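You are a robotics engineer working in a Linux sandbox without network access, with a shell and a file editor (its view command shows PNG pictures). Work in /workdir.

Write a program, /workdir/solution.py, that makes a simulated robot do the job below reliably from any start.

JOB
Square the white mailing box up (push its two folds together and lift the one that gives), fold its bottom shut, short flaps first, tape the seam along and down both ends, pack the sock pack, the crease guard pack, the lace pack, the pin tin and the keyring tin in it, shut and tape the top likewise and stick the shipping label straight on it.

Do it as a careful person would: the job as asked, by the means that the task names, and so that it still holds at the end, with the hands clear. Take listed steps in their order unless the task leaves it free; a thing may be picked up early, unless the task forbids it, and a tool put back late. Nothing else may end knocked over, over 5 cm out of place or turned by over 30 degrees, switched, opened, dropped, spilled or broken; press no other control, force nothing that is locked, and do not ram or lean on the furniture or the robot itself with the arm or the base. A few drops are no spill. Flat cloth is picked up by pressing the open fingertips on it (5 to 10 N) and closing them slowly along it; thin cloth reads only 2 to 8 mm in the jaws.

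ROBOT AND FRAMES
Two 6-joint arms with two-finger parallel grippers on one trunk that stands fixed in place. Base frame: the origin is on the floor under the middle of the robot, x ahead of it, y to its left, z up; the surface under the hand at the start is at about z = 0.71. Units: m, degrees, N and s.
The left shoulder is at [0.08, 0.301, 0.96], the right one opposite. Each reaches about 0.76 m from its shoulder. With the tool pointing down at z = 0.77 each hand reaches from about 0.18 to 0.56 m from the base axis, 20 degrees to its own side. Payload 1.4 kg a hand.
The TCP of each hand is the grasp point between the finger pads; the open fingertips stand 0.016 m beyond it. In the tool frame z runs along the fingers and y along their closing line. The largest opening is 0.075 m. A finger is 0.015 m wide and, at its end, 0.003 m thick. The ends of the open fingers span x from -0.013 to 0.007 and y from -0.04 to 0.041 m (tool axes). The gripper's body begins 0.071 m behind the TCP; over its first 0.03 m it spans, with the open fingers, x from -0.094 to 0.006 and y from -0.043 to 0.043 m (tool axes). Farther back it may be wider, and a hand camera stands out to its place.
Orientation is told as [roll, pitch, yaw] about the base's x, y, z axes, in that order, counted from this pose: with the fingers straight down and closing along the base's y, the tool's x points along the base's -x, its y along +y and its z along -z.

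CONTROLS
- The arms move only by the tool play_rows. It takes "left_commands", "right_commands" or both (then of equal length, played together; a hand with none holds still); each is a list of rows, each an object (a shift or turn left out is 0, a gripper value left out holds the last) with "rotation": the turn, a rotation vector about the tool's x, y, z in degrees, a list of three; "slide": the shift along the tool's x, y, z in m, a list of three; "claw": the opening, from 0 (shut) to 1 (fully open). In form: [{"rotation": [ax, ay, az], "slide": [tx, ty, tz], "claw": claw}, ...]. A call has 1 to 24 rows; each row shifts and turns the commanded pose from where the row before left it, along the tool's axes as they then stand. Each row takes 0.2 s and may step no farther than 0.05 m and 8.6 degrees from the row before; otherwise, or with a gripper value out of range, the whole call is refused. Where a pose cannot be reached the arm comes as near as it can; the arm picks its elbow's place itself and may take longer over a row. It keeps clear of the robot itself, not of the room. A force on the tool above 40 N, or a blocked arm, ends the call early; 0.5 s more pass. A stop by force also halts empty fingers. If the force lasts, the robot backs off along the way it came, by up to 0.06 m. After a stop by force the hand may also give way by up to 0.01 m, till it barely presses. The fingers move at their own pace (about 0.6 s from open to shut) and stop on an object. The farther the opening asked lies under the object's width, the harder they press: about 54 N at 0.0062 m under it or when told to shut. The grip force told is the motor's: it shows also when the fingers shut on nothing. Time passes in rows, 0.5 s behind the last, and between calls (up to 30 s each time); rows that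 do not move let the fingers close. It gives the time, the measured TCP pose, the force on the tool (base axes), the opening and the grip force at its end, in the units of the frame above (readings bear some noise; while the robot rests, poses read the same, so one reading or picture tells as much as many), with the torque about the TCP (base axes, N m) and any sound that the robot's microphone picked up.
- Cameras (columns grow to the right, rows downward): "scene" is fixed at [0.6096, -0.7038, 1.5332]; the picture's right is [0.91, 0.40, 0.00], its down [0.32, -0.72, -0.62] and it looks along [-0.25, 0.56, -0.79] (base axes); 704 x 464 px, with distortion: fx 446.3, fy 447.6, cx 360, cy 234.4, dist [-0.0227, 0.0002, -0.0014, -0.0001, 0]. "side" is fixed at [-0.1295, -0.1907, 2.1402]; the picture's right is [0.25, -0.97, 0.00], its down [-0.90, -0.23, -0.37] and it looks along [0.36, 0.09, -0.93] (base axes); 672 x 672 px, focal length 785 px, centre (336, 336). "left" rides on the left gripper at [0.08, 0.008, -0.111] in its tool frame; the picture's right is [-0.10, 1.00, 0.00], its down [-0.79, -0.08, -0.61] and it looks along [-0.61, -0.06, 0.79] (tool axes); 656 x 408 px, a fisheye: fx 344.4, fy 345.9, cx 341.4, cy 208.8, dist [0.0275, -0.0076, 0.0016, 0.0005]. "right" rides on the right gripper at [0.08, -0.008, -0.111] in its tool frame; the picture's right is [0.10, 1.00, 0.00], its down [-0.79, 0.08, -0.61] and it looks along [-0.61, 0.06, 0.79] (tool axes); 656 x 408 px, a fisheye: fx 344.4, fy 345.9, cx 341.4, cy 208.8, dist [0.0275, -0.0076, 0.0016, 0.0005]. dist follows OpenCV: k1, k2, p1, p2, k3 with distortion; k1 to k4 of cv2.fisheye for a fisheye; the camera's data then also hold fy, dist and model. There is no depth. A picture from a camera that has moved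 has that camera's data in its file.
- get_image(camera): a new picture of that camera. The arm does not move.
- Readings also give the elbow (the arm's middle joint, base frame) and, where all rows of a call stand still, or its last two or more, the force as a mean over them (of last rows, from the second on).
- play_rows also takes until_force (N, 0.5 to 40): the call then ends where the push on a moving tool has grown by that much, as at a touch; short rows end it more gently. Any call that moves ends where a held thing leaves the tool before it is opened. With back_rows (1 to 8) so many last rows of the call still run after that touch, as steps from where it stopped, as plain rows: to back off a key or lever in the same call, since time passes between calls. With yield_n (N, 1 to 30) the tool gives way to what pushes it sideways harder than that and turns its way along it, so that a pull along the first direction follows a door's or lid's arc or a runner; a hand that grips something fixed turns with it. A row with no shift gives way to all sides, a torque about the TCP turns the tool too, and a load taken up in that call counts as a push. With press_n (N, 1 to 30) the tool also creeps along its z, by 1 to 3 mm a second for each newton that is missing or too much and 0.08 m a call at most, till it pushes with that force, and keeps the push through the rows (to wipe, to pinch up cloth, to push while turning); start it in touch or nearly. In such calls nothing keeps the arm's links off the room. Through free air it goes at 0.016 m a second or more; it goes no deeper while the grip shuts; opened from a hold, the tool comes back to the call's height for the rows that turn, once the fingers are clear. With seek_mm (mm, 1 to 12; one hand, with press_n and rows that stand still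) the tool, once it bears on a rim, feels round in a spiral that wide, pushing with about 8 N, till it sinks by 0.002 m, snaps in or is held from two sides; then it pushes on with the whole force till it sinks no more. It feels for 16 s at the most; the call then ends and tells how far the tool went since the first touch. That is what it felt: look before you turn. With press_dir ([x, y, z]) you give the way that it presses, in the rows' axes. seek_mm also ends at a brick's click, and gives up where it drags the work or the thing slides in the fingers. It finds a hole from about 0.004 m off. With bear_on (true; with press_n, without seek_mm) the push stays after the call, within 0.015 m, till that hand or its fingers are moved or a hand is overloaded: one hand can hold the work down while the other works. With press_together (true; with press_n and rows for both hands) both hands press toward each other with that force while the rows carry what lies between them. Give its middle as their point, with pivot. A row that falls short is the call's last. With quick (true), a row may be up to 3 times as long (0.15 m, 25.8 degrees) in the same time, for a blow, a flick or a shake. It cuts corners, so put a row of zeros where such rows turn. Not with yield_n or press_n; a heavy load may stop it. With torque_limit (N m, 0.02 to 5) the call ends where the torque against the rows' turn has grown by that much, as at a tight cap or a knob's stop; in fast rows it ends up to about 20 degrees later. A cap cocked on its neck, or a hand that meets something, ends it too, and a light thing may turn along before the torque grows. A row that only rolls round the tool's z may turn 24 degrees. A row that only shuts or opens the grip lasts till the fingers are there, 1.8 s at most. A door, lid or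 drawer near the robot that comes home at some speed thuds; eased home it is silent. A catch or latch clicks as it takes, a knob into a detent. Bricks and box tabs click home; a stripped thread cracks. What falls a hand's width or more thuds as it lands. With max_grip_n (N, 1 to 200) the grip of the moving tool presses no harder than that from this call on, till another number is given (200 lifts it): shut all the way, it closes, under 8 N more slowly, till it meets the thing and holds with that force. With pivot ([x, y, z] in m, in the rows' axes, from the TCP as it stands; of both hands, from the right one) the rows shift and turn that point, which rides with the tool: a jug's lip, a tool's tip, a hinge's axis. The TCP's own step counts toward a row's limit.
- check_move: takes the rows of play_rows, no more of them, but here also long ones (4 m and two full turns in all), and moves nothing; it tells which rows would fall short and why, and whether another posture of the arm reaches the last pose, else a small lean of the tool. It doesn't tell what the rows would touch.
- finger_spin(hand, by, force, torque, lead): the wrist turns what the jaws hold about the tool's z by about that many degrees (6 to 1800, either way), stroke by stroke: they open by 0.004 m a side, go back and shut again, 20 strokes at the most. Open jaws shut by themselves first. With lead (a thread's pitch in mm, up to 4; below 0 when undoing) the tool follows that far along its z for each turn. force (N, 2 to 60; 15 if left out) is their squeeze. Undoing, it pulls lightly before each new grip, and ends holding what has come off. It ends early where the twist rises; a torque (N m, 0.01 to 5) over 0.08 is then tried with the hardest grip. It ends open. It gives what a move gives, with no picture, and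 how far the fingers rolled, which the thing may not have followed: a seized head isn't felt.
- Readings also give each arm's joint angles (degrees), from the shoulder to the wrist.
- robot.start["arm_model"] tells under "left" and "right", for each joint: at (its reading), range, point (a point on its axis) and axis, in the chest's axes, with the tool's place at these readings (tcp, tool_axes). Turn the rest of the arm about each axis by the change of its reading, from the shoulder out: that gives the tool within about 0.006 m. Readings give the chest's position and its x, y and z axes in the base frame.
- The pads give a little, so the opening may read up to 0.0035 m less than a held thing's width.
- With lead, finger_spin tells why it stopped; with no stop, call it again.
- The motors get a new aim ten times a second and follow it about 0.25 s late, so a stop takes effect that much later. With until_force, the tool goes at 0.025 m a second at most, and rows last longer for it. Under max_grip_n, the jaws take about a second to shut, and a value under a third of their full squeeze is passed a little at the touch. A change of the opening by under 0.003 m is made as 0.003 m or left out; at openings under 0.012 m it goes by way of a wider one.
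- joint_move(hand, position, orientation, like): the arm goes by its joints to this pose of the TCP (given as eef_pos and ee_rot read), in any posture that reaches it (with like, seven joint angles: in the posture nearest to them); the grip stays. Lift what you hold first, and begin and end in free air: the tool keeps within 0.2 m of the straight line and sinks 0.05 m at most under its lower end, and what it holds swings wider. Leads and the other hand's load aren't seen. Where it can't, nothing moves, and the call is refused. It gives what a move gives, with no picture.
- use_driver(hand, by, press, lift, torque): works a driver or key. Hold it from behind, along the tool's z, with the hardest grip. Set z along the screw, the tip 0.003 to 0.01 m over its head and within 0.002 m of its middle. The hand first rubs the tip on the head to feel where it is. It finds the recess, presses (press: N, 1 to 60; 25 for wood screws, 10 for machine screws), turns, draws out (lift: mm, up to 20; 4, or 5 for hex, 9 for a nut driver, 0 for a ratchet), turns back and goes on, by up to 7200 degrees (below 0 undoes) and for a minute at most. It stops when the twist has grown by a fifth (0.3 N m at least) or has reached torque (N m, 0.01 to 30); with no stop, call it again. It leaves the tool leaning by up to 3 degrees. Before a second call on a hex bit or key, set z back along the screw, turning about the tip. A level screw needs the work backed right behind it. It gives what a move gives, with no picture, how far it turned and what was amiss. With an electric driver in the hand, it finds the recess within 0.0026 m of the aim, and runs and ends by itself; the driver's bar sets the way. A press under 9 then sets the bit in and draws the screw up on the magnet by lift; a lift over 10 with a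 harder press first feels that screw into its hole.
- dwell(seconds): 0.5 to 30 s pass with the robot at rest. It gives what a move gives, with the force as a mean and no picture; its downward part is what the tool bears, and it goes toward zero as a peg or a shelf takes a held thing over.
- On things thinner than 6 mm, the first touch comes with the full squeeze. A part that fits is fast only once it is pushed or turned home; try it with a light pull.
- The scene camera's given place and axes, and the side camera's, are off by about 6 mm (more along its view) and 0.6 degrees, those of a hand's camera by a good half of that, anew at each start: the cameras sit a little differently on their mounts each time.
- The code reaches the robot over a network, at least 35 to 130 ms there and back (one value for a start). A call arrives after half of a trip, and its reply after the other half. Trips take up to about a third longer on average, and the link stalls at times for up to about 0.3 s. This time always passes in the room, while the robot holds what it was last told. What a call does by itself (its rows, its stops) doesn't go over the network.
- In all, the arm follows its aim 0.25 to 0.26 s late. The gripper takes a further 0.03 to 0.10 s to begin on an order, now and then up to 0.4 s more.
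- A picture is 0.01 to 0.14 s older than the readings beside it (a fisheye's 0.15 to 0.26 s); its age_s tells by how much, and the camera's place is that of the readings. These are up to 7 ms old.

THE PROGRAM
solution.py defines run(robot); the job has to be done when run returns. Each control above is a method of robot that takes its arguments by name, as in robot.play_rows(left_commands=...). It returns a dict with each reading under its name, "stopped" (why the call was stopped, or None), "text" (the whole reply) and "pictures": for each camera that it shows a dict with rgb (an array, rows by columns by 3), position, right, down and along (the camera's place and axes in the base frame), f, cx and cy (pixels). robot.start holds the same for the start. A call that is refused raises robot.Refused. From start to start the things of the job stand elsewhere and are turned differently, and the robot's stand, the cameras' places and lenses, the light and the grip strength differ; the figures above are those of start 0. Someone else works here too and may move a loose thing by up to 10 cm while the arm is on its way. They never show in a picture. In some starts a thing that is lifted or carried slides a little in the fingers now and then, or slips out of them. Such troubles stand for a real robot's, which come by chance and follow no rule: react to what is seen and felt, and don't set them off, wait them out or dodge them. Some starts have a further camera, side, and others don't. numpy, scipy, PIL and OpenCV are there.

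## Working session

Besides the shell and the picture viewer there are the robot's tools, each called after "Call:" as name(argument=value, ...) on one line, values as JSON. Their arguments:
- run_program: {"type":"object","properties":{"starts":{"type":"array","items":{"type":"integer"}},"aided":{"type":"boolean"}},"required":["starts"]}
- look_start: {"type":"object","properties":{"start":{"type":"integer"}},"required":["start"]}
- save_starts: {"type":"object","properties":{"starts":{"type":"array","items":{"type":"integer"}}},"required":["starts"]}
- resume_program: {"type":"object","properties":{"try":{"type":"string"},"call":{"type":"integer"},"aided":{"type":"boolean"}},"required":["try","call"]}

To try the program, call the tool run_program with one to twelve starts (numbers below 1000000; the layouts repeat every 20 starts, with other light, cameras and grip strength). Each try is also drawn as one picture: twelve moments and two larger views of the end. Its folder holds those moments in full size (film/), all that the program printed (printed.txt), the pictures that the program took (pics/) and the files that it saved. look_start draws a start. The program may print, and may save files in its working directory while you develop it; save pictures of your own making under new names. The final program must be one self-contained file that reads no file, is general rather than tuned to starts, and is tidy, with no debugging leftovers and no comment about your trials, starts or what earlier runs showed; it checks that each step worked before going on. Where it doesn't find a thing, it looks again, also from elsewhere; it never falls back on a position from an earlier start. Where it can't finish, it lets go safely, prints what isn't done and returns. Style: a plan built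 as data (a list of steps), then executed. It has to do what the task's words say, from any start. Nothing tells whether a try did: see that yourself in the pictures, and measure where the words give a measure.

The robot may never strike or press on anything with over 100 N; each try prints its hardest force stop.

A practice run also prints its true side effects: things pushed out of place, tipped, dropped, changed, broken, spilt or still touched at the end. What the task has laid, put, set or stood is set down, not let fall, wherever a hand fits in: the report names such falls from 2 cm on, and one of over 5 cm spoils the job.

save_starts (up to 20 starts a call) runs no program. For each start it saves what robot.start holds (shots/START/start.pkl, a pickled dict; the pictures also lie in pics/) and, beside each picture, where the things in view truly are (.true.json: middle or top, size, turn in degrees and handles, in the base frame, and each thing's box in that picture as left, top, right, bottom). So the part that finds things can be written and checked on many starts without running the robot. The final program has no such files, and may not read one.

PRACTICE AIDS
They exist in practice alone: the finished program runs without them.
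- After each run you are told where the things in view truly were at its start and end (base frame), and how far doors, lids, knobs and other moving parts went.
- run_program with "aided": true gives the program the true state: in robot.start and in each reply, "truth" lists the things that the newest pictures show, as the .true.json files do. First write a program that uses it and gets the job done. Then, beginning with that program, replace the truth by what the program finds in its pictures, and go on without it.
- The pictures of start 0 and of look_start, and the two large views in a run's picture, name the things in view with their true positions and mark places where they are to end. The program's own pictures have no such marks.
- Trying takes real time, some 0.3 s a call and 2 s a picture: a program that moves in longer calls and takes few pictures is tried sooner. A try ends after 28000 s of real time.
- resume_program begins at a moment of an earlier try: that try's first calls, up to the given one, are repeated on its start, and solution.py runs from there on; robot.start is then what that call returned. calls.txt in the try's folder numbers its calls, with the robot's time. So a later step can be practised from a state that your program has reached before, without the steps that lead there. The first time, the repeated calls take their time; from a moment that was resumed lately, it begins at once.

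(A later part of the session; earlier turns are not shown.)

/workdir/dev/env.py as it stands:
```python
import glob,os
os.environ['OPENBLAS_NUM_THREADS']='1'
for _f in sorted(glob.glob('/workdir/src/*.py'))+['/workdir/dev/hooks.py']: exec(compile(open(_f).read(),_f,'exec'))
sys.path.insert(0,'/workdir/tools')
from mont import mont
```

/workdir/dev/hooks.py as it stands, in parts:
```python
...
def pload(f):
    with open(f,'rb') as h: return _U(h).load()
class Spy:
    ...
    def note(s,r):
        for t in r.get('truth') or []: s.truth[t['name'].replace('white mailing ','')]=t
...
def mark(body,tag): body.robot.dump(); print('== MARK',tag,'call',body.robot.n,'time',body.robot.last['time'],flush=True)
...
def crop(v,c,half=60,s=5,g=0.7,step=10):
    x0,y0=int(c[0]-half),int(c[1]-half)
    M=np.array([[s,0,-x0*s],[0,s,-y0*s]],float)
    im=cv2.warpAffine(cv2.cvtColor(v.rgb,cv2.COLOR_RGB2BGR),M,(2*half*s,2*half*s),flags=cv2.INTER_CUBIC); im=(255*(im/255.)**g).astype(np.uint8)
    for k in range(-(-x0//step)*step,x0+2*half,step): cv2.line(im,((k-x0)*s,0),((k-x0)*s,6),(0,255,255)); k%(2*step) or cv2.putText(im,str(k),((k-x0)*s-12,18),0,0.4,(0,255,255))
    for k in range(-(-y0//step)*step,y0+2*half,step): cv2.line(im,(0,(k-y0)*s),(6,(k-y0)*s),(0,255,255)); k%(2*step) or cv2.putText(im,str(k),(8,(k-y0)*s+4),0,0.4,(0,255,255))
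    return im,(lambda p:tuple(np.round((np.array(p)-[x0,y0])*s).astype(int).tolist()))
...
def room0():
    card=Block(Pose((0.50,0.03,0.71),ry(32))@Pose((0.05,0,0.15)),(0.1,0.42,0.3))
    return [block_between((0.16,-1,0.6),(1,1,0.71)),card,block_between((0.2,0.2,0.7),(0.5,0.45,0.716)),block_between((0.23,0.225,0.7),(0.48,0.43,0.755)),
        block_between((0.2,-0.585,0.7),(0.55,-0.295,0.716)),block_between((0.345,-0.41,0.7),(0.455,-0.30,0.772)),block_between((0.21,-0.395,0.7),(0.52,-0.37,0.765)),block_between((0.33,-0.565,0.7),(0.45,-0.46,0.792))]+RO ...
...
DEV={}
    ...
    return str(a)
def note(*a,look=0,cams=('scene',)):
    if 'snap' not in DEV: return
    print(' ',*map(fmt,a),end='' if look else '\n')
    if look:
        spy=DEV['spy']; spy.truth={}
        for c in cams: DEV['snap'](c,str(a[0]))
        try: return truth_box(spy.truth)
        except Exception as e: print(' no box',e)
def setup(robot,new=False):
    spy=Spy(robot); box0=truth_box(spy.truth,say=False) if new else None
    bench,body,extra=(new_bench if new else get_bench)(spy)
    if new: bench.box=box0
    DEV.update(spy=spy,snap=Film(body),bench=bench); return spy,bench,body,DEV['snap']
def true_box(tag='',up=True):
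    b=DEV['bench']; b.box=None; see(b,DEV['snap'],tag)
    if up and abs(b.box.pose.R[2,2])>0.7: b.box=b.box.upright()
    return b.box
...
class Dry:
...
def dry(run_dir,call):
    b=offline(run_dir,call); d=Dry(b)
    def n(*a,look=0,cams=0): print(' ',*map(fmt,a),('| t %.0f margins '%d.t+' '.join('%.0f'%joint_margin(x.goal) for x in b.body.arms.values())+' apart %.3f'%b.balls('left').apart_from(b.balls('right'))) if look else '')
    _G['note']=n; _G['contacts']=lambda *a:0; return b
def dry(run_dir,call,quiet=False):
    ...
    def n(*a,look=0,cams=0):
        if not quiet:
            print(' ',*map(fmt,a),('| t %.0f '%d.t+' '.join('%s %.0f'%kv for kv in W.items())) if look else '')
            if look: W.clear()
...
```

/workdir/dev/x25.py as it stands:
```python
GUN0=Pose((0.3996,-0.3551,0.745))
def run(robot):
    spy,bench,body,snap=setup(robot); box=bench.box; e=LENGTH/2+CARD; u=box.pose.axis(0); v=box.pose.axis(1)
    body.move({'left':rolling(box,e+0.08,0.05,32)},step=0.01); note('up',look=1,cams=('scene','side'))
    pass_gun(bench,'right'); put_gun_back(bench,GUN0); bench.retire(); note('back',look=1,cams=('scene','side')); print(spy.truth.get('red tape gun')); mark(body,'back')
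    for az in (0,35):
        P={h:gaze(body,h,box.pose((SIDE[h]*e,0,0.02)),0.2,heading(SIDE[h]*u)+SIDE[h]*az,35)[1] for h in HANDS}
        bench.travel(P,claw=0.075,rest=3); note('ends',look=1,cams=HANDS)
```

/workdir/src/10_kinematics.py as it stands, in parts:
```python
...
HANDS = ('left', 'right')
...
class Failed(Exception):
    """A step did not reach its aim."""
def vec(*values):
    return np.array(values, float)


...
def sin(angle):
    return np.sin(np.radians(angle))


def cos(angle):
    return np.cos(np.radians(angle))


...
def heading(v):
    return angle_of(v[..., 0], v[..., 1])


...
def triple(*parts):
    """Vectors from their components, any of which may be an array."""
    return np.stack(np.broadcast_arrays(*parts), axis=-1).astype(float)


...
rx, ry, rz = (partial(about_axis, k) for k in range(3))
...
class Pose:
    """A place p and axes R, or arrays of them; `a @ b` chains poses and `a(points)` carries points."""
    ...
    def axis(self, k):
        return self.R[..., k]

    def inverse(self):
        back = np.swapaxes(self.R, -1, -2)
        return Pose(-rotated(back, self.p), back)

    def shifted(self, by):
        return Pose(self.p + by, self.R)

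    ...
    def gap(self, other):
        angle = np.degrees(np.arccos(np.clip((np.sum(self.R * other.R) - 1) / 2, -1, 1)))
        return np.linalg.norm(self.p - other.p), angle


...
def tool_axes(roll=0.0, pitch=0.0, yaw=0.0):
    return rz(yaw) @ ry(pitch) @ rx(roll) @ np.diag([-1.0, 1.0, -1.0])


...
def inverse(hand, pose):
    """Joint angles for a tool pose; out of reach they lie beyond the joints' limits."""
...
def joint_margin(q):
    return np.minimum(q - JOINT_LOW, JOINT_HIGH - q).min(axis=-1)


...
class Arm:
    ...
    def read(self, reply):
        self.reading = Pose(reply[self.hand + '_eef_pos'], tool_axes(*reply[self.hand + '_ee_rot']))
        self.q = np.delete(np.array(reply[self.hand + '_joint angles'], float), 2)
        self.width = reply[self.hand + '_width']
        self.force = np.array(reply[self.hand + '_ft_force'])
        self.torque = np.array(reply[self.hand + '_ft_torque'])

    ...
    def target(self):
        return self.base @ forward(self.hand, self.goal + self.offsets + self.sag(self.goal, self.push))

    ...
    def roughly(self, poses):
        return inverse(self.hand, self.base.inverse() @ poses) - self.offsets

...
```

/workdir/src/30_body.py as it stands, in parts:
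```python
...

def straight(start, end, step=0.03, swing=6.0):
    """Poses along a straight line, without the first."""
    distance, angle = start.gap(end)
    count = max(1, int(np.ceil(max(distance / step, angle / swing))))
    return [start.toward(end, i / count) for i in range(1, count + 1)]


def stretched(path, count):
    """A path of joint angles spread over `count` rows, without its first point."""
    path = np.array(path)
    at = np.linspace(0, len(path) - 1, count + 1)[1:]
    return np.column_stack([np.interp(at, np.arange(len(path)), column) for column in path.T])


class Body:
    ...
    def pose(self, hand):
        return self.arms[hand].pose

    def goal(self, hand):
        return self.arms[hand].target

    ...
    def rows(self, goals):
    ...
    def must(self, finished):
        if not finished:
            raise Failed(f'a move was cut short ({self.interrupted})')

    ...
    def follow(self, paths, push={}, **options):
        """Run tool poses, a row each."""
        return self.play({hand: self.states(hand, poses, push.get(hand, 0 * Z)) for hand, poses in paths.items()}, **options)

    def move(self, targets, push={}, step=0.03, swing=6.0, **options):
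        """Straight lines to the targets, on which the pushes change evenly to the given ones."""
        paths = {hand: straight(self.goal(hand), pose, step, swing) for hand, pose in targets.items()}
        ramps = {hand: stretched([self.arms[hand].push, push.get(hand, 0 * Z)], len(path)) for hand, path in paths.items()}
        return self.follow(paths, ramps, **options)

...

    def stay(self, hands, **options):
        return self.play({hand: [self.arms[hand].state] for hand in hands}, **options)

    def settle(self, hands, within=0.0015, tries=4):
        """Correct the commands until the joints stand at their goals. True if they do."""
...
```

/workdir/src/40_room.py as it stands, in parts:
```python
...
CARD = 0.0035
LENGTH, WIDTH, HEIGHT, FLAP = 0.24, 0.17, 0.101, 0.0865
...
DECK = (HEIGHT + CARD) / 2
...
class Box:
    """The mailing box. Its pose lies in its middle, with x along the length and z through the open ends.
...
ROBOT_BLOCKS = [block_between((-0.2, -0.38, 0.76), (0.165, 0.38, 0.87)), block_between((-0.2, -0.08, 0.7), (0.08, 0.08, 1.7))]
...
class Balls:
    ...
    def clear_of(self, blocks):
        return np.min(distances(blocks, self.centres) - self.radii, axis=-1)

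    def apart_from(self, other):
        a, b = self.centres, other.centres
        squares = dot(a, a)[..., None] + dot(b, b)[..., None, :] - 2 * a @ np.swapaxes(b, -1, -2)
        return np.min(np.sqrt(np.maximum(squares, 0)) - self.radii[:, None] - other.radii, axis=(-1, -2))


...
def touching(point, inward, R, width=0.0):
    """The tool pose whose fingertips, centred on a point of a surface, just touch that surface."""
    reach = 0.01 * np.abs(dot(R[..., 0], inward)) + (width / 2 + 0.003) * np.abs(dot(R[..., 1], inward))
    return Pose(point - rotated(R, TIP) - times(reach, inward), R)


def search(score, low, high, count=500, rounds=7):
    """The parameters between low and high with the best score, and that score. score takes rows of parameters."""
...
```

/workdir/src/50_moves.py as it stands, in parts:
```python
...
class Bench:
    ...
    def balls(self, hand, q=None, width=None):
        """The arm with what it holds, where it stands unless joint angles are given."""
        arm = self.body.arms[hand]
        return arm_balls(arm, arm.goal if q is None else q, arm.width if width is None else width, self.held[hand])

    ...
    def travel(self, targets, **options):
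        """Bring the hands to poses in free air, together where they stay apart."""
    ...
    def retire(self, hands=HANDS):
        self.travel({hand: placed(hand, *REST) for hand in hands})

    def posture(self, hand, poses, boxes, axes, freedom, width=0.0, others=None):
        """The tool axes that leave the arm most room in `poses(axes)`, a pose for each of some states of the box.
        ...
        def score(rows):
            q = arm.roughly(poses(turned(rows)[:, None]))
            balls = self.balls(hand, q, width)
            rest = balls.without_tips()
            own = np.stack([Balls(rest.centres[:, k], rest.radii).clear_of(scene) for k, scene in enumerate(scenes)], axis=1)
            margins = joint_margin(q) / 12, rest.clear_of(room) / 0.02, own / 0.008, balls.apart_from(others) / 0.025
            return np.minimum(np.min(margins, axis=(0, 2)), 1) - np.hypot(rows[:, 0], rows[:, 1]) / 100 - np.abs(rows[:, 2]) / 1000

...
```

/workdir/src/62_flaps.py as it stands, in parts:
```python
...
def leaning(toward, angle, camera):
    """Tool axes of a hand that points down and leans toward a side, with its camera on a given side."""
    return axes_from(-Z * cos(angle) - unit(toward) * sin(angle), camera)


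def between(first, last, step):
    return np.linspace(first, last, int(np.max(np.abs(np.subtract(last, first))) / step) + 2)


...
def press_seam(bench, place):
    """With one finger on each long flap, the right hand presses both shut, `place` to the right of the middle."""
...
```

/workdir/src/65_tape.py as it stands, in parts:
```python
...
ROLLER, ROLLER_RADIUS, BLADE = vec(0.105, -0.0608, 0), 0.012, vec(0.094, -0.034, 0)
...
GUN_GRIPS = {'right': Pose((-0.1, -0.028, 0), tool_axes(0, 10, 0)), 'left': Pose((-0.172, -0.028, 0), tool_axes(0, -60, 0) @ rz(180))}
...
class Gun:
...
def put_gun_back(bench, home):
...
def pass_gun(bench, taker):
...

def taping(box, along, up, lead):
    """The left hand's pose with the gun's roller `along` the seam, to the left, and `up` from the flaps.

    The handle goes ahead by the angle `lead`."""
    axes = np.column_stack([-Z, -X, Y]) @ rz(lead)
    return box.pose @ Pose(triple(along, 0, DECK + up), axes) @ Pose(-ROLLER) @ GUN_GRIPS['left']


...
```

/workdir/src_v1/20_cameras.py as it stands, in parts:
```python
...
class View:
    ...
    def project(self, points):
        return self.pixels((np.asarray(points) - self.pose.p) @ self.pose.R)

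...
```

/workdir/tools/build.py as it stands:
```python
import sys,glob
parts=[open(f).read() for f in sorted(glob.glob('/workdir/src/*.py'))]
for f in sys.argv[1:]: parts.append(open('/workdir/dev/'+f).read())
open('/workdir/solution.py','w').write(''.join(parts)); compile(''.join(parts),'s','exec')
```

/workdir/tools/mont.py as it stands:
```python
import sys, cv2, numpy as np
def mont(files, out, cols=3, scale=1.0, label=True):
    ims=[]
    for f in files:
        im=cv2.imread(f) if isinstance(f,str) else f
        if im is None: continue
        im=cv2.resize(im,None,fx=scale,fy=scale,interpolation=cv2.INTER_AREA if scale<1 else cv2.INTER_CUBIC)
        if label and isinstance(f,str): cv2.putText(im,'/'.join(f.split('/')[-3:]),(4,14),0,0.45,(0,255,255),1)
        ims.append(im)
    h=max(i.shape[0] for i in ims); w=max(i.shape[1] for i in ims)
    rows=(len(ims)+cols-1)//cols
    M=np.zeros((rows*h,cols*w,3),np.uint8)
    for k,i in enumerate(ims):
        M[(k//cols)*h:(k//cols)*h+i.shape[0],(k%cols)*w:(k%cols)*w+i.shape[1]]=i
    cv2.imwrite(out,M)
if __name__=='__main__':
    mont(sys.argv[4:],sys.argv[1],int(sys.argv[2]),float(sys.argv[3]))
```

View /workdir/view/a.png

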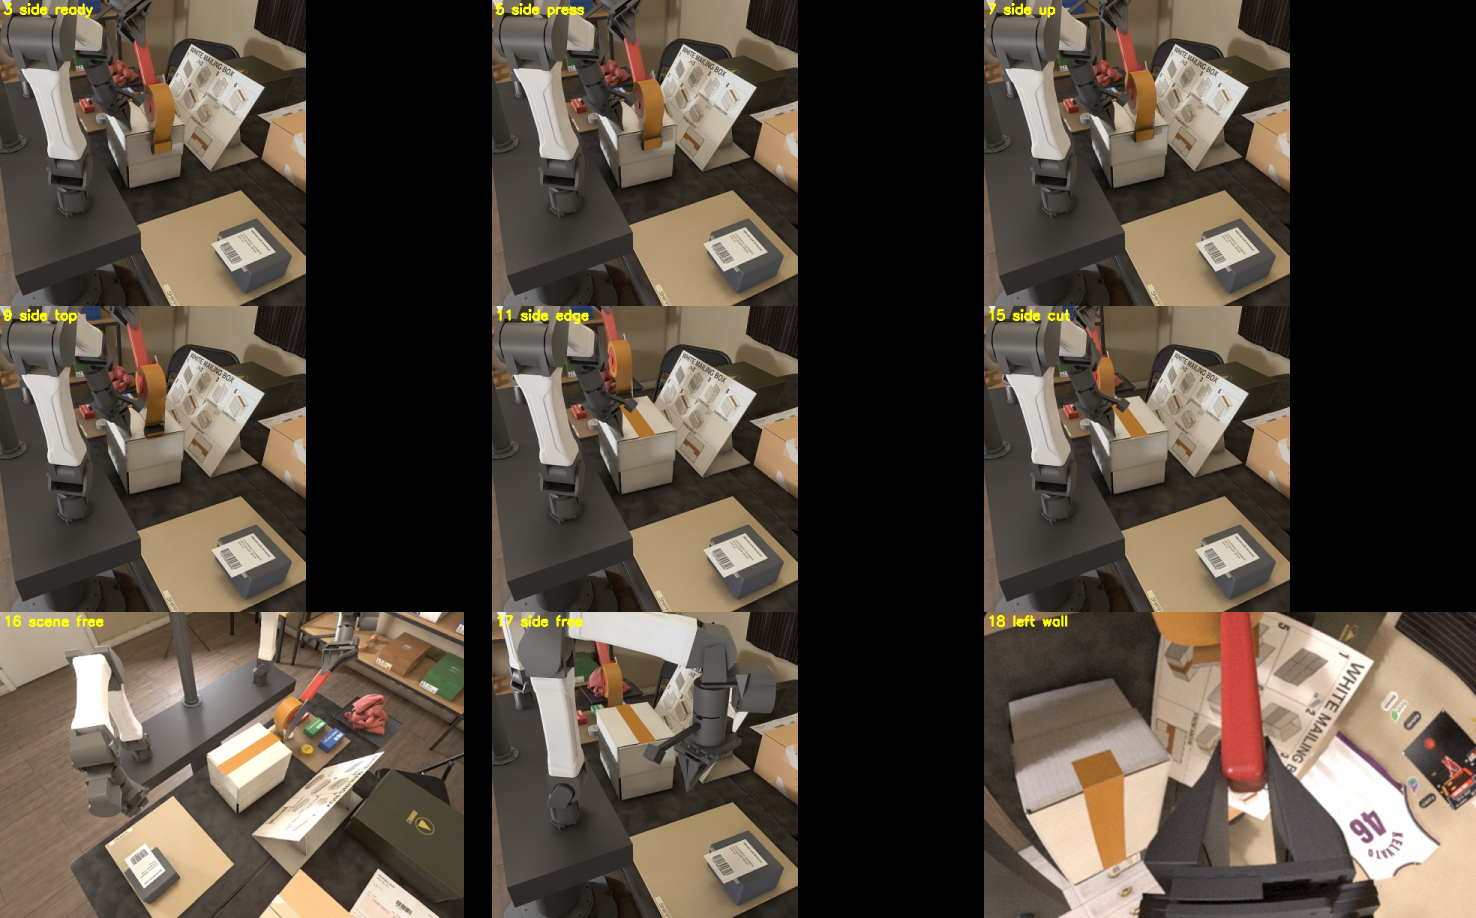

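```bash
cd /workdir
python3 - <<'E'
s=open('src/30_body.py').read()
s=s.replace('''def straight(start, end, step=0.03, swing=6.0):
    """Poses along a straight line, without the first."""
    distance, angle = start.gap(end)
    count = max(1, int(np.ceil(max(distance / step, angle / swing))))''','''def straight(start, end, step=0.03, swing=6.0, least=1):
    """Poses along a straight line, without the first."""
    distance, angle = start.gap(end)
    count = int(np.ceil(max(distance / step, angle / swing, least, 1)))''')
s=s.replace('''        paths = {hand: straight(self.goal(hand), pose, step, swing) for hand, pose in targets.items()}
''','''        change = max(np.linalg.norm(push.get(hand, 0 * Z) - self.arms[hand].push) for hand in targets)
        paths = {hand: straight(self.goal(hand), pose, step, swing, change / 3) for hand, pose in targets.items()}
''')
s=s.replace('''    def stay(self, hands''','''    def withdraw(self, shifts, **options):
        """Ease off what the hands push, then move them away."""
        self.move({hand: self.goal(hand) for hand in shifts})
        return self.move({hand: self.goal(hand).shifted(shift) for hand, shift in shifts.items()}, step=0.01, **options)

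    def stay(self, hands''')
open('src/30_body.py','w').write(s)
s=open('src/65_tape.py').read()
i=s.index('def taping(')
s=s[:i]+'''# A leg of a stroke: how far the roller is to the left of the box's middle and above its flaps, by what angle the handle
# goes ahead, and the push to the left and upward. The roller rounds the edges in the air, where a push would throw it off.
END, ON_END, ON_TOP = LENGTH / 2 + CARD, LENGTH / 2 + CARD + ROLLER_RADIUS, ROLLER_RADIUS
UP_THE_RIGHT_END = [(-ON_END - 0.015, -0.026, 28, 0, 0), (-ON_END, -0.026, 28, 0.5, 0), (-ON_END, -0.026, 28, 3, 0),
                    (-ON_END, -0.01, 30, 3, 0), (-ON_END, -0.01, 30, 0.5, 0), (-ON_END - 0.003, ON_TOP, 36, 0, 0),
                    (-END, ON_TOP + 0.01, 40, 0, 0)]
DOWN_THE_LEFT_END = [(END, ON_TOP + 0.008, 47, 0, 0), (ON_END + 0.008, 0.006, 52, 0, 0), (ON_END + 0.008, -0.008, 57, 0, 0),
                     (ON_END, -0.008, 57, -0.5, 0)] + [(ON_END, -depth, 57, -3, 0) for depth in (0.008, 0.026, 0.044)]


def along_the_top(start):
    stops = between(start, END - 0.012, 0.028)
    return ([(start, ON_TOP + 0.01, 43, 0, 0), (start, ON_TOP, 43, 0, -0.5)] + [(along, ON_TOP, 44, 0, -4) for along in stops]
            + [(stops[-1], ON_TOP, 45, 0, -0.5)])


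def taping(box, along, up, lead):
    """The pose of the left hand that holds the gun so."""
    axes = np.column_stack([-Z, -X, Y]) @ rz(lead)
    return box.pose @ Pose(triple(along, 0, DECK + up), axes) @ Pose(-ROLLER) @ GUN_GRIPS['left']


def roll_along(bench, legs):
    """Run the roller through legs, steering it to stay on the seam. The right hand, which bears on the box, pushes back."""
    body, box, arm = bench.body, bench.box, bench.body.arms['left']
    inside, hold, bearing = box.pose.inverse(), body.goal('right'), body.arms['right'].push[2] * Z
    for along, up, lead, *push in legs:
        aside = inside(arm.target(arm.contact))[1] - 0.6 * inside(arm.pose(arm.contact))[1]
        end = taping(box, along, up, lead).shifted(aside * box.pose.axis(1))
        path = straight(body.goal('left'), end, 0.008, least=4)
        pushes = stretched([arm.push, push[0] * box.pose.axis(0) + push[1] * Z], len(path))
        body.must(body.follow({'left': path, 'right': [hold] * len(path)}, {'left': pushes, 'right': bearing - pushes * (1, 1, 0)}, rest=1))
        note('leg', round(along * 1000), round(up * 1000), lead, *push, ((inside(arm.pose(arm.contact)) - DECK * Z) * 1000).round(), body.sounds[-1], verbose=1) #DEV
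        if np.linalg.norm(arm.miss) > 0.03:
            raise Failed('the tape gun ran off the box')


def lay_strip(bench, legs):
    """Lay tape along legs that end on the left wall, and cut it there by tipping the blade onto it."""
    body, (along, up, lead) = bench.body, legs[0][:3]
    bench.travel({'left': taping(bench.box, along + 0.015 * np.sign(along) * (up < 0), up + 0.015, lead + 6 * (up < 0))})
    body.move({'left': taping(bench.box, along, up, lead)}, step=0.01)
    body.settle(['left'], 0.003)
    roll_along(bench, legs[1:])
    body.sounds.clear()
    for lead in (49, 42, 36, 31):
        roll_along(bench, [(ON_END, -0.046, lead, -2.5, 0)])
        if any('snap' in sound for sound in body.sounds):
            break
    roll_along(bench, [(ON_END, -0.046, lead, 0, 0), (ON_END + 0.03, -0.04, 40, 0, 0)])
    body.withdraw({'right': 0.04 * Z})
    if not any('snap' in sound for sound in body.sounds) and 'snap' in DEV: #DEVFIX
        raise Failed('the tape was not cut')


def tack_seam(bench):
    """A short strip keeps the flaps shut, so that the right hand can leave the seam to the gun."""
    press_seam(bench, 0.065)
    lay_strip(bench, along_the_top(0.08) + DOWN_THE_LEFT_END)


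def tape_seam(bench):
    body, box = bench.body, bench.box
    along, toward = box.pose.axis(0), box.pose.axis(1)
    bearing = touching(box.pose((-0.095, 0.068, DECK)), -Z, leaning(toward - 0.3 * along, 17, -along - 0.4 * toward))
    bench.retire(['right'])
    bench.travel({'left': taping(box, -ON_END - 0.03, -0.011, 34)})
    bench.travel({'right': bearing.shifted(0.025 * Z)}, claw=0)
    body.settle(['right'], 0.003)
    body.move({'right': bearing}, step=0.008)
    body.move({'right': bearing}, {'right': -12 * Z}, rest=1)
    lay_strip(bench, UP_THE_RIGHT_END + along_the_top(0.02 - END) + DOWN_THE_LEFT_END)
'''
open('src/65_tape.py','w').write(s)
s=open('dev/hooks.py').read()
s=s.replace("def note(*a,look=0,cams=('scene',)):\n    if 'snap' not in DEV: return","def note(*a,look=0,cams=('scene',),verbose=0):\n    if 'snap' not in DEV or verbose>DEV.get('v',0): return")
s=s.replace("def n(*a,look=0,cams=0):\n        if not quiet:","def n(*a,look=0,cams=0,verbose=0):\n        if not quiet and not verbose:")
s+='''
GUN0=Pose((0.3996,-0.3551,0.745))
C=('scene','side')
def room1(bench):
    bench.fixtures=room0()[:5]+room0()[7:8]
    bench.things['gun']=Gun(GUN0)
'''
open('dev/hooks.py','w').write(s)
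E
cat > dev/x26.py <<'E'
def go(bench,live=True):
    body=bench.body; DEV['v']=1
    bench.retire(['right'])
    tack_seam(bench); note('tacked',look=1,cams=C)
    if live: true_box('again')
    tape_seam(bench); bench.retire(['right']); note('taped',look=1,cams=C)
    if live: mark(body,'taped')
    DEV['v']=0
    pass_gun(bench,'right'); put_gun_back(bench,GUN0); bench.retire(); note('done',look=1,cams=C)
    if live: mark(body,'done')
def run(robot):
    spy,bench,body,snap=setup(robot); true_box('start'); go(bench)
E
cat > dev/t1.py <<'E'
exec(open('/workdir/dev/env.py').read()); exec(open('/workdir/dev/x26.py').read())
b=dry('/workdir/runs/063_start40',160); print(b.box.pose.p,heading(b.box.pose.axis(0))); go(b,False)
E
python3 dev/t1.py;  python3 tools/build.py hooks.py x26.py
```

```text
[ 0.338 -0.03   0.846] 87.01661104318696
  tacked | t 55 jr 12 roomr 88 apart 40 jl 4 rooml 74
  taped | t 138 jr 2 roomr 60 apart 8 jl 4 rooml 53
  meet [  0.457  -0.074   1.199 -96.157  25.557 102.309] 1.043 
  offered | t 153 jl 16 rooml 151 apart 33 jr 18 roomr 49
  handle right 0 
  done | t 180 jr 12 roomr 2 apart 2 jl 12 rooml 171
```

```bash
cd /workdir; cat > dev/t9.py <<'E'
exec(open('/workdir/dev/env.py').read())
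b=dry('/workdir/runs/063_start40',160); L,R=(b.body.arms[h] for h in HANDS)
K=np.array(UP_THE_RIGHT_END+along_the_top(0.02-END)[:6]+[(-ON_END-.03,-.011,34,0,0)])[:,:3]
boxes=[Box(Pose((x,y,z),rz(90))) for z in (.846,.762) for x,y in ((.31,-.04),(.40,-.04),(.33,-.16))]
BL=[b.balls('left',L.roughly(taping(box,*K.T)),.022) for box in boxes]
def score(rows):
    out=[]
    for box,bl in zip(boxes,BL):
        A=rz(rows[:,2])@tool_axes()@ry(rows[:,3])@rx(rows[:,4])
        P=touching(box.pose(triple(rows[:,0],rows[:,1],DECK)),-Z,A,0); q=R.roughly(P)[:,None]; B=b.balls('right',q,0)
        out.append(np.stack(np.broadcast_arrays(B.apart_from(bl)/.03,joint_margin(q)/12,B.clear_of(ROBOT_BLOCKS)/.015)).min(2))
    score.m=np.array(out)[:,:,0]; return np.minimum(np.min(out,(0,1)),1.5)-np.maximum(np.hypot(rows[:,3],rows[:,4])-lim,0)
for lim in (15,20,24):
    best,s=search(score,(-.11,.04,-130,-24,-24),(.1,.074,130,24,24),count=150); score(best[None]); print(lim,best,s,score.m.T.round(1).tolist())
    A=rz(best[2])@tool_axes()@ry(best[3])@rx(best[4]); print('   z',A[:,2],'x',A[:,0])
E
python3 dev/t9.py
```

```text
15 [ -0.097   0.074 113.115  -0.044  14.762] 0.18953842267331764 [[0.3, 0.3, 0.2, 0.3, 0.3, 0.2], [3.2, 3.5, 2.1, 2.3, 3.4, 1.2], [3.7, 6.9, 5.6, 0.3, 4.8, 1.3]]
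   z [ 0.234  0.101 -0.967] x [ 0.393 -0.92  -0.001]
20 [-0.088  0.074 97.364 -6.936 18.686] 0.319618752803745 [[0.4, 0.4, 0.3, 0.4, 0.4, 0.3], [3.3, 4.0, 2.4, 2.2, 3.3, 1.1], [3.5, 6.8, 5.8, 1.1, 5.7, 1.9]]
   z [ 0.303  0.155 -0.94 ] x [ 0.127 -0.984 -0.121]
24 [ -0.086   0.074 101.928  -4.356  23.547] 0.33353220328545347 [[0.7, 0.8, 0.3, 0.7, 0.8, 0.8], [3.1, 3.9, 2.1, 2.0, 2.9, 0.7], [2.6, 6.4, 5.5, 0.3, 4.7, 1.2]]
   z [ 0.376  0.151 -0.914] x [ 0.206 -0.976 -0.076]
```

```bash
cd /workdir; python3 - <<'E'
s=open('src/50_moves.py').read()
s=s.replace("return np.minimum(np.min(margins, axis=(0, 2)), 1) - np.hypot","return np.minimum(np.min(np.broadcast_arrays(*margins), axis=(0, 2)), 1) - np.hypot")
open('src/50_moves.py','w').write(s)
s=open('src/65_tape.py').read()
s=s.replace('''    bearing = touching(box.pose((-0.095, 0.068, DECK)), -Z, leaning(toward - 0.3 * along, 17, -along - 0.4 * toward))
''','''    legs = UP_THE_RIGHT_END + along_the_top(0.02 - END) + DOWN_THE_LEFT_END
    gun = bench.balls('left', body.arms['left'].roughly(taping(box, *np.transpose(legs[:12])[:3])))
    spot = partial(touching, box.pose((-0.088, 0.072, DECK)), -Z)
    bearing = spot(bench.posture('right', spot, [box], leaning(toward - 0.3 * along, 16, -along - 0.2 * toward), (6, 8, 25), others=gun))
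''').replace("lay_strip(bench, UP_THE_RIGHT_END + along_the_top(0.02 - END) + DOWN_THE_LEFT_END)","lay_strip(bench, legs)")
open('src/65_tape.py','w').write(s)
E
python3 dev/t1.py;  python3 tools/build.py hooks.py x26.py
```

```text
[ 0.338 -0.03   0.846] 87.01661104318696
  tacked | t 55 jr 12 roomr 88 apart 40 jl 4 rooml 74
  posture right [ -5.   4. -13.] 0.9271 
  taped | t 137 jr 11 roomr 57 apart 9 jl 4 rooml 53
  meet [  0.457  -0.074   1.199 -96.157  25.557 102.309] 1.043 
  offered | t 151 jl 16 rooml 151 apart 33 jr 18 roomr 49
  handle right 0 
  done | t 178 jr 12 roomr 2 apart 2 jl 12 rooml 171
```

Call:
resume_program(try="063_start40", call=160, aided=true)

```text
start 40: the program ran to its end; ended at 512 s after 115 calls; force stops 0; side effects: none; picture: runs/067_start40/film.png
truly, at the start (base frame, m): white mailing box middle [0.335, 0.035, 0.712], turned -90.0 degrees; sock pack middle [0.445, 0.37, 0.735], turned -90.0 degrees; white mailing box inside top [0.29, 0.035, 0.798], turned -90.0 degrees; crease guard pack middle [0.35, 0.375, 0.733], turned -90.0 degrees; lace pack middle [0.26, 0.38, 0.729], turned -90.0 degrees; pin tin middle [0.405, 0.25, 0.729], turned -90.0 degrees; keyring tin middle [0.29, 0.255, 0.727], turned -90.0 degrees; shipping label middle [0.37, -0.512, 0.791], turned -90.0 degrees; white mailing box front bottom flap middle [0.241, 0.035, 0.712], turned to 0.0 degrees (shut 90.0, open 0.0); white mailing box left bottom flap middle [0.245, 0.07, 0.719], turned to 0.0 degrees (shut 90.0, open 0.0); white mailing box left wall middle [0.335, 0.07, 0.719], turned to 2.0 degrees (shut 90.0, open 0.0); white mailing box back bottom flap middle [0.241, -0.135, 0.722], turned to 0.0 degrees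 (shut 90.0, open 0.0); white mailing box back wall middle [0.335, -0.135, 0.722], turned to 178.0 degrees (shut 90.0, open 0.0); white mailing box right bottom flap middle [0.245, -0.17, 0.715], turned to -0.0 degrees (shut 90.0, open 0.0); white mailing box right wall middle [0.335, -0.17, 0.715], turned to 2.0 degrees (shut 90.0, open 0.0); white mailing box front top flap middle [0.429, 0.035, 0.712], turned to 0.0 degrees (shut 90.0, open 0.0)
truly, at the end (base frame, m): white mailing box middle [0.252, -0.025, 0.846], turned -93.0 degrees; sock pack middle [0.445, 0.37, 0.735], turned -90.0 degrees; white mailing box inside top [0.338, -0.03, 0.891], turned -93.0 degrees; crease guard pack middle [0.35, 0.375, 0.733], turned -90.0 degrees; lace pack middle [0.26, 0.38, 0.729], turned -90.0 degrees; pin tin middle [0.405, 0.25, 0.729], turned -90.0 degrees; keyring tin middle [0.29, 0.255, 0.727], turned -90.0 degrees; shipping label middle [0.37, -0.512, 0.791], turned -90.0 degrees; label feeder middle [0.396, -0.512, 0.753], turned -90.0 degrees; red tape gun middle [0.373, -0.367, 0.745], turned 0.0 degrees; tan work board middle [0.365, -0.44, 0.713], turned -90.0 degrees; prize board middle [0.35, 0.325, 0.713], turned -90.0 degrees; white mailing box right wall middle [0.332, -0.152, 0.846], turned to 89.8 degrees (shut 90.0, open 0.0); red t-shirt middle [0.474, 0.629, 0.75], its own corners (two of the hem, then the upper outer ends) [[0.555, 0.584, 0.716], [0.387, 0.559, 0.726], [0.41, 0.616, 0.715], [0.51, 0.629, 0.715]], the middle of its top edge [0.387, 0.689, 0.72], 19% lying open; white mailing box right bottom flap middle [0.335, -0.108, 0.893], turned to 90.9 degrees (shut 90.0, open 0.0); white mailing box right top flap middle [0.332, -0.151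, 0.757], turned to -0.0 degrees (shut 90.0, open 0.0)
truly, parts that move: white mailing box front bottom flap turns from 90 (shut) to 0 (open) degrees: 0 at the start, 0 to 90.3 on the way, 90.3 at the end; white mailing box left bottom flap turns from 90 (shut) to 0 (open) degrees: 0 at the start, 0 to 91.1 on the way, 91 at the end; white mailing box left wall turns from 90 (shut) to 0 (open) degrees: 2 at the start, 2 to 90 on the way, 89.8 at the end; white mailing box back bottom flap turns from 90 (shut) to 0 (open) degrees: 0 at the start, 0 to 90.3 on the way, 90.3 at the end; white mailing box back wall turns from 90 (shut) to 0 (open) degrees: 178 at the start, 90 to 178 on the way, 90.2 at the end; white mailing box right bottom flap turns from 90 (shut) to 0 (open) degrees: -0 at the start, -0 to 91 on the way, 90.9 at the end; white mailing box right wall turns from 90 (shut) to 0 (open) degrees: 2 at the start, 2 to 90 on the way, 89.8 at the end; white mailing box front top flap turns from 90 (shut) to 0 (open) degrees: 0 at the start, 0 to 0.8 on the way, 0.3 at the end
-35.] rip
  leg 136 -44 57 -3 0 [141.  -0. -53.] None
  leg 136 -46 49 -2.5 0 [141.  -6. -50.] None
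  leg 136 -46 42 -2.5 0 [141.  -5. -50.] None
  !! 202 357.3 play_rows {'heard': 'snap'} None
  leg 136 -46 36 -2.5 0 [142.  -5. -48.] snap
  leg 136 -46 36 0 0 [140.  -3. -45.] None
  leg 166 -40 40 0 0 [169.  15. -47.] None
  tacked   box [ 0.338 -0.03   0.846] u [ 0.05  1.   -0.  ] w [ 0. -0. -1.] yaw 87.1 corner 90.1 fit mm 0.6/8 B:91,91,90,90 T:0,-0,0,0
  again   box [ 0.338 -0.03   0.846] u [ 0.05  1.   -0.  ] w [ 0. -0. -1.] yaw 87.1 corner 90.1 fit mm 0.6/8 B:91,91,90,90 T:0,-0,0,0
  posture right [ -4.   4. -12.] 0.928
  leg -136 -26 28 0.5 0 [-139.    1.  -29.] None
  leg -136 -26 28 3 0 [-139.   -2.  -28.] None
  leg -136 -10 30 3 0 [-134.   -2.  -16.] None
  leg -136 -10 30 0.5 0 [-133.    3.  -16.] None
  leg -138 12 36 0 0 [-137.    3.    8.] None
  leg -124 22 40 0 0 [-123.   -0.   20.] None
  leg -104 22 43 0 0 [-102.   -1.   20.] None
  leg -104 12 43 0 -0.5 [-104.   -1.   15.] None
  leg -104 12 44 0 -4 [-106.   -1.   15.] rip
  leg -77 12 44 0 -4 [-82.   4.  16.] None
  leg -50 12 44 0 -4 [-55.   4.  16.] rip
  leg -23 12 44 0 -4 [-29.   2.  16.] rip
  leg 4 12 44 0 -4 [-3.  2. 16.] rip
  leg 31 12 44 0 -4 [23.  2. 16.] rip
  leg 58 12 44 0 -4 [50.  1. 16.] rip
  leg 85 12 44 0 -4 [75.  1. 16.] rip
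  leg 112 12 44 0 -4 [103.   1.  16.] rip
  leg 112 12 45 0 -0.5 [109.  -2.  14.] None
  leg 124 20 47 0 0 [128.   1.  14.] None
  leg 144 6 52 0 0 [146.   2.   0.] None
  leg 144 -8 57 0 0 [148.  -1. -15.] None
  leg 136 -8 57 -0.5 0 [142.  -3. -14.] None
  leg 136 -8 57 -3 0 [143.  -3. -16.] None
  leg 136 -26 57 -3 0 [142.   0. -34.] None
  leg 136 -44 57 -3 0 [141.   0. -52.] None
  leg 136 -46 49 -2.5 0 [141.  -6. -50.] None
  !! 249 443.0 play_rows {'heard': 'snap'} None
  leg 136 -46 42 -2.5 0 [141.  -6. -49.] snap
  leg 136 -46 42 0 0 [139.  -4. -46.] None
  leg 166 -40 40 0 0 [163.  10. -39.] None
  taped   box [ 0.339 -0.03   0.846] u [ 0.05  1.   -0.  ] w [-0. -0. -1.] yaw 87.0 corner 90.2 fit mm 0.6/6 B:91,91,90,0 T:0,0,0,0
== MARK taped call 256 time 453.8
  meet [  0.457  -0.074   1.199 -96.157  25.557 102.309] 1.043
  offered   box [ 0.339 -0.03   0.846] u [ 0.05  1.   -0.  ] w [-0. -0. -1.] yaw 87.0 corner 90.2 fit mm 0.7/7 B:91,91,90,90 T:0,0,0,0
  handle right 0.0219
  done   box [ 0.339 -0.03   0.846] u [ 0.05  1.   -0.  ] w [-0. -0. -1.] yaw 86.9 corner 90.2 fit mm 0.7/4 B:0,91,0,0 T:0,-0,0,0
== MARK done call 286 time 511.3
```

```bash
cd /workdir; W=110 tools/p | head -42; tools/m; G=0.8 tools/v 3 0.75 2 3 6 7 8 9 -2 -1
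```

```text
# /workdir/runs/067_start40
== RESUMED 171
  start   box [ 0.338 -0.03   0.846] u [ 0.05  1.   -0.  ] w [ 0. -0. -1.] yaw 87.1 corner 90.0 fit mm 0.5/7 B
  leg 80 12 43 0 -0.5 [79. -3. 15.] None
  leg 80 12 44 0 -4 [77. -2. 16.] rip
  leg 96 12 44 0 -4 [87.  4. 16.] rip
  leg 112 12 44 0 -4 [103.   5.  16.] None
  leg 112 12 45 0 -0.5 [108.   2.  14.] None
  leg 124 20 47 0 0 [126.   0.  13.] None
  leg 144 6 52 0 0 [148.   1.  -1.] None
  leg 144 -8 57 0 0 [147.   2. -14.] None
  leg 136 -8 57 -0.5 0 [141.  -3. -14.] None
  leg 136 -8 57 -3 0 [142.  -3. -16.] None
  leg 136 -26 57 -3 0 [142.  -1. -35.] rip
  leg 136 -44 57 -3 0 [141.  -0. -53.] None
  leg 136 -46 49 -2.5 0 [141.  -6. -50.] None
  leg 136 -46 42 -2.5 0 [141.  -5. -50.] None
  !! 202 357.3 play_rows {'heard': 'snap'} None
  leg 136 -46 36 -2.5 0 [142.  -5. -48.] snap
  leg 136 -46 36 0 0 [140.  -3. -45.] None
  leg 166 -40 40 0 0 [169.  15. -47.] None
  tacked   box [ 0.338 -0.03   0.846] u [ 0.05  1.   -0.  ] w [ 0. -0. -1.] yaw 87.1 corner 90.1 fit mm 0.6/8 
  again   box [ 0.338 -0.03   0.846] u [ 0.05  1.   -0.  ] w [ 0. -0. -1.] yaw 87.1 corner 90.1 fit mm 0.6/8 B
  posture right [ -4.   4. -12.] 0.928
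  leg -136 -26 28 0.5 0 [-139.    1.  -29.] None
  leg -136 -26 28 3 0 [-139.   -2.  -28.] None
  leg -136 -10 30 3 0 [-134.   -2.  -16.] None
  leg -136 -10 30 0.5 0 [-133.    3.  -16.] None
  leg -138 12 36 0 0 [-137.    3.    8.] None
  leg -124 22 40 0 0 [-123.   -0.   20.] None
  leg -104 22 43 0 0 [-102.   -1.   20.] None
  leg -104 12 43 0 -0.5 [-104.   -1.   15.] None
  leg -104 12 44 0 -4 [-106.   -1.   15.] rip
  leg -77 12 44 0 -4 [-82.   4.  16.] None
  leg -50 12 44 0 -4 [-55.   4.  16.] rip
  leg -23 12 44 0 -4 [-29.   2.  16.] rip
  leg 4 12 44 0 -4 [-3.  2. 16.] rip
  leg 31 12 44 0 -4 [23.  2. 16.] rip
  leg 58 12 44 0 -4 [50.  1. 16.] rip
  leg 85 12 44 0 -4 [75.  1. 16.] rip
  leg 112 12 44 0 -4 [103.   1.  16.] rip
  leg 112 12 45 0 -0.5 [109.  -2.  14.] None
067_start40 taped=243 done=273
13
```

View /workdir/view/a.png

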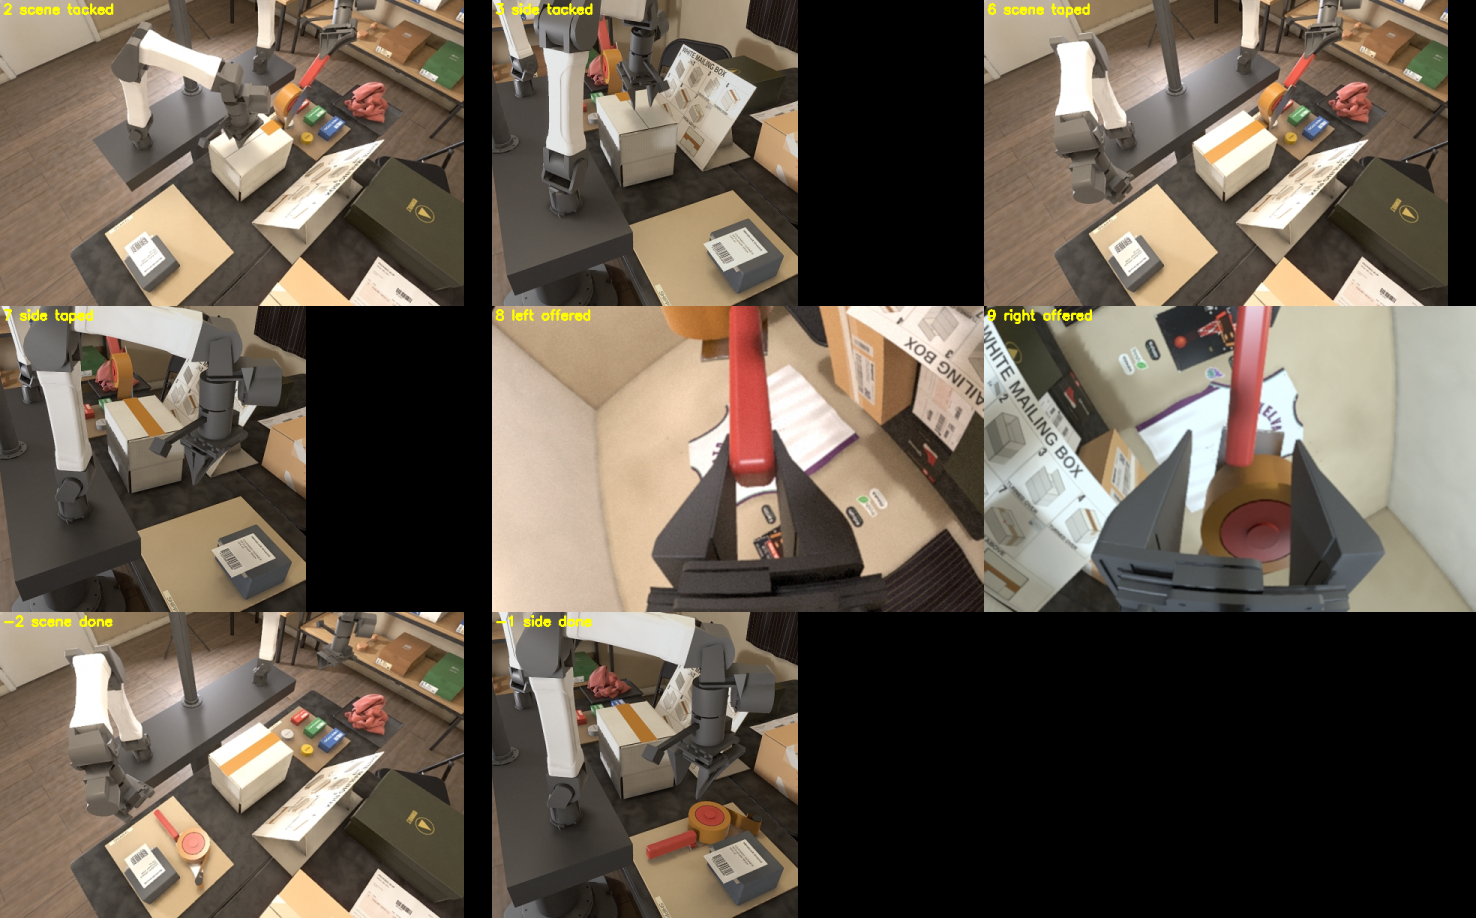

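```bash
cd /workdir
ls runs/038_start40/pics | head -30 | tr '\n' ' '; python3 - <<'E'
exec(open('/workdir/dev/env.py').read())
fs=sorted(glob.glob('/workdir/runs/038_start40/pics/*right.png'))
ims=[(255*(cv2.imread(f)/255.)**.8).astype(np.uint8) for f in fs[1:7]]
mont(ims,'/workdir/view/a.png',3,0.6)
E
```

```text
000_left.json 000_left.png 000_right.json 000_right.png 000_scene.json 000_scene.png 000_side.json 000_side.png 004_left.json 004_left.png 005_right.json 005_right.png 007_left.json 007_left.png 008_right.json 008_right.png 011_left.json 011_left.png 012_right.json 012_right.png 014_left.json 014_left.png 015_right.json 015_right.png 018_left.json 018_left.png 019_right.json 019_right.png 023_left.json 023_left.png 
```

View /workdir/view/a.png

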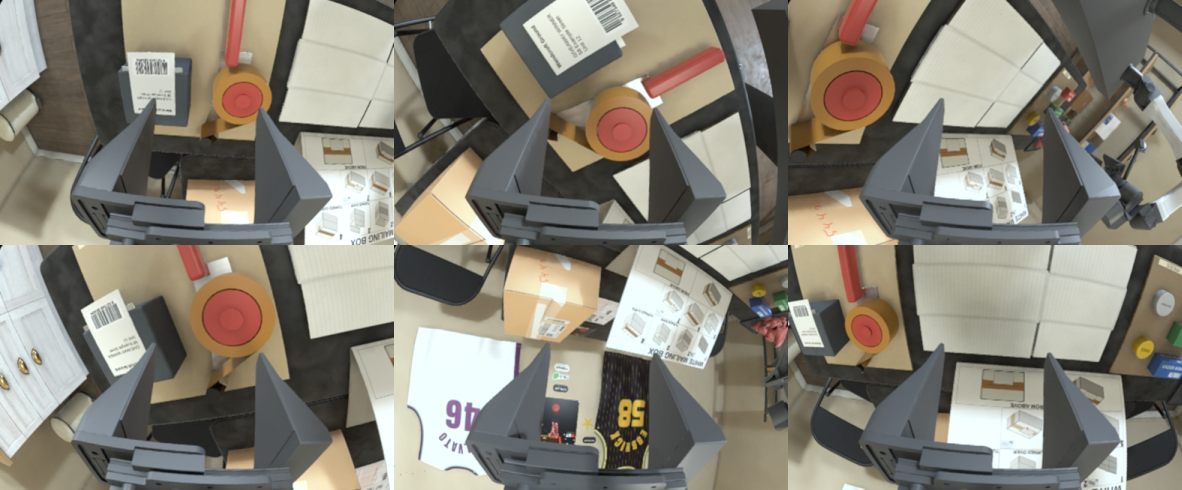

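```bash
cd /workdir; python3 - <<'E'
exec(open('/workdir/dev/env.py').read())
V=pload('/workdir/runs/066_start40/views.pkl'); ims=[]
for i,half in ((4,50),(6,50),(8,50),(5,50),(7,50),(9,50)):
    v=V[i]; P=v.hands['left']@GUN_GRIPS['left'].inverse(); c=v.project(P((0.08,-0.05,0)))
    im,f=crop(v,c,half,4,0.7)
    for z in (-.024,.024):
        for a in range(0,360,30): cv2.circle(im,f(v.project(P(ROLLER+vec(.012*cos(a),.012*sin(a),z)))),1,(0,255,0),-1)
    ims.append(im)
mont(ims,'/workdir/view/a.png',3,1.0)
E
```

```text
(no output)
```

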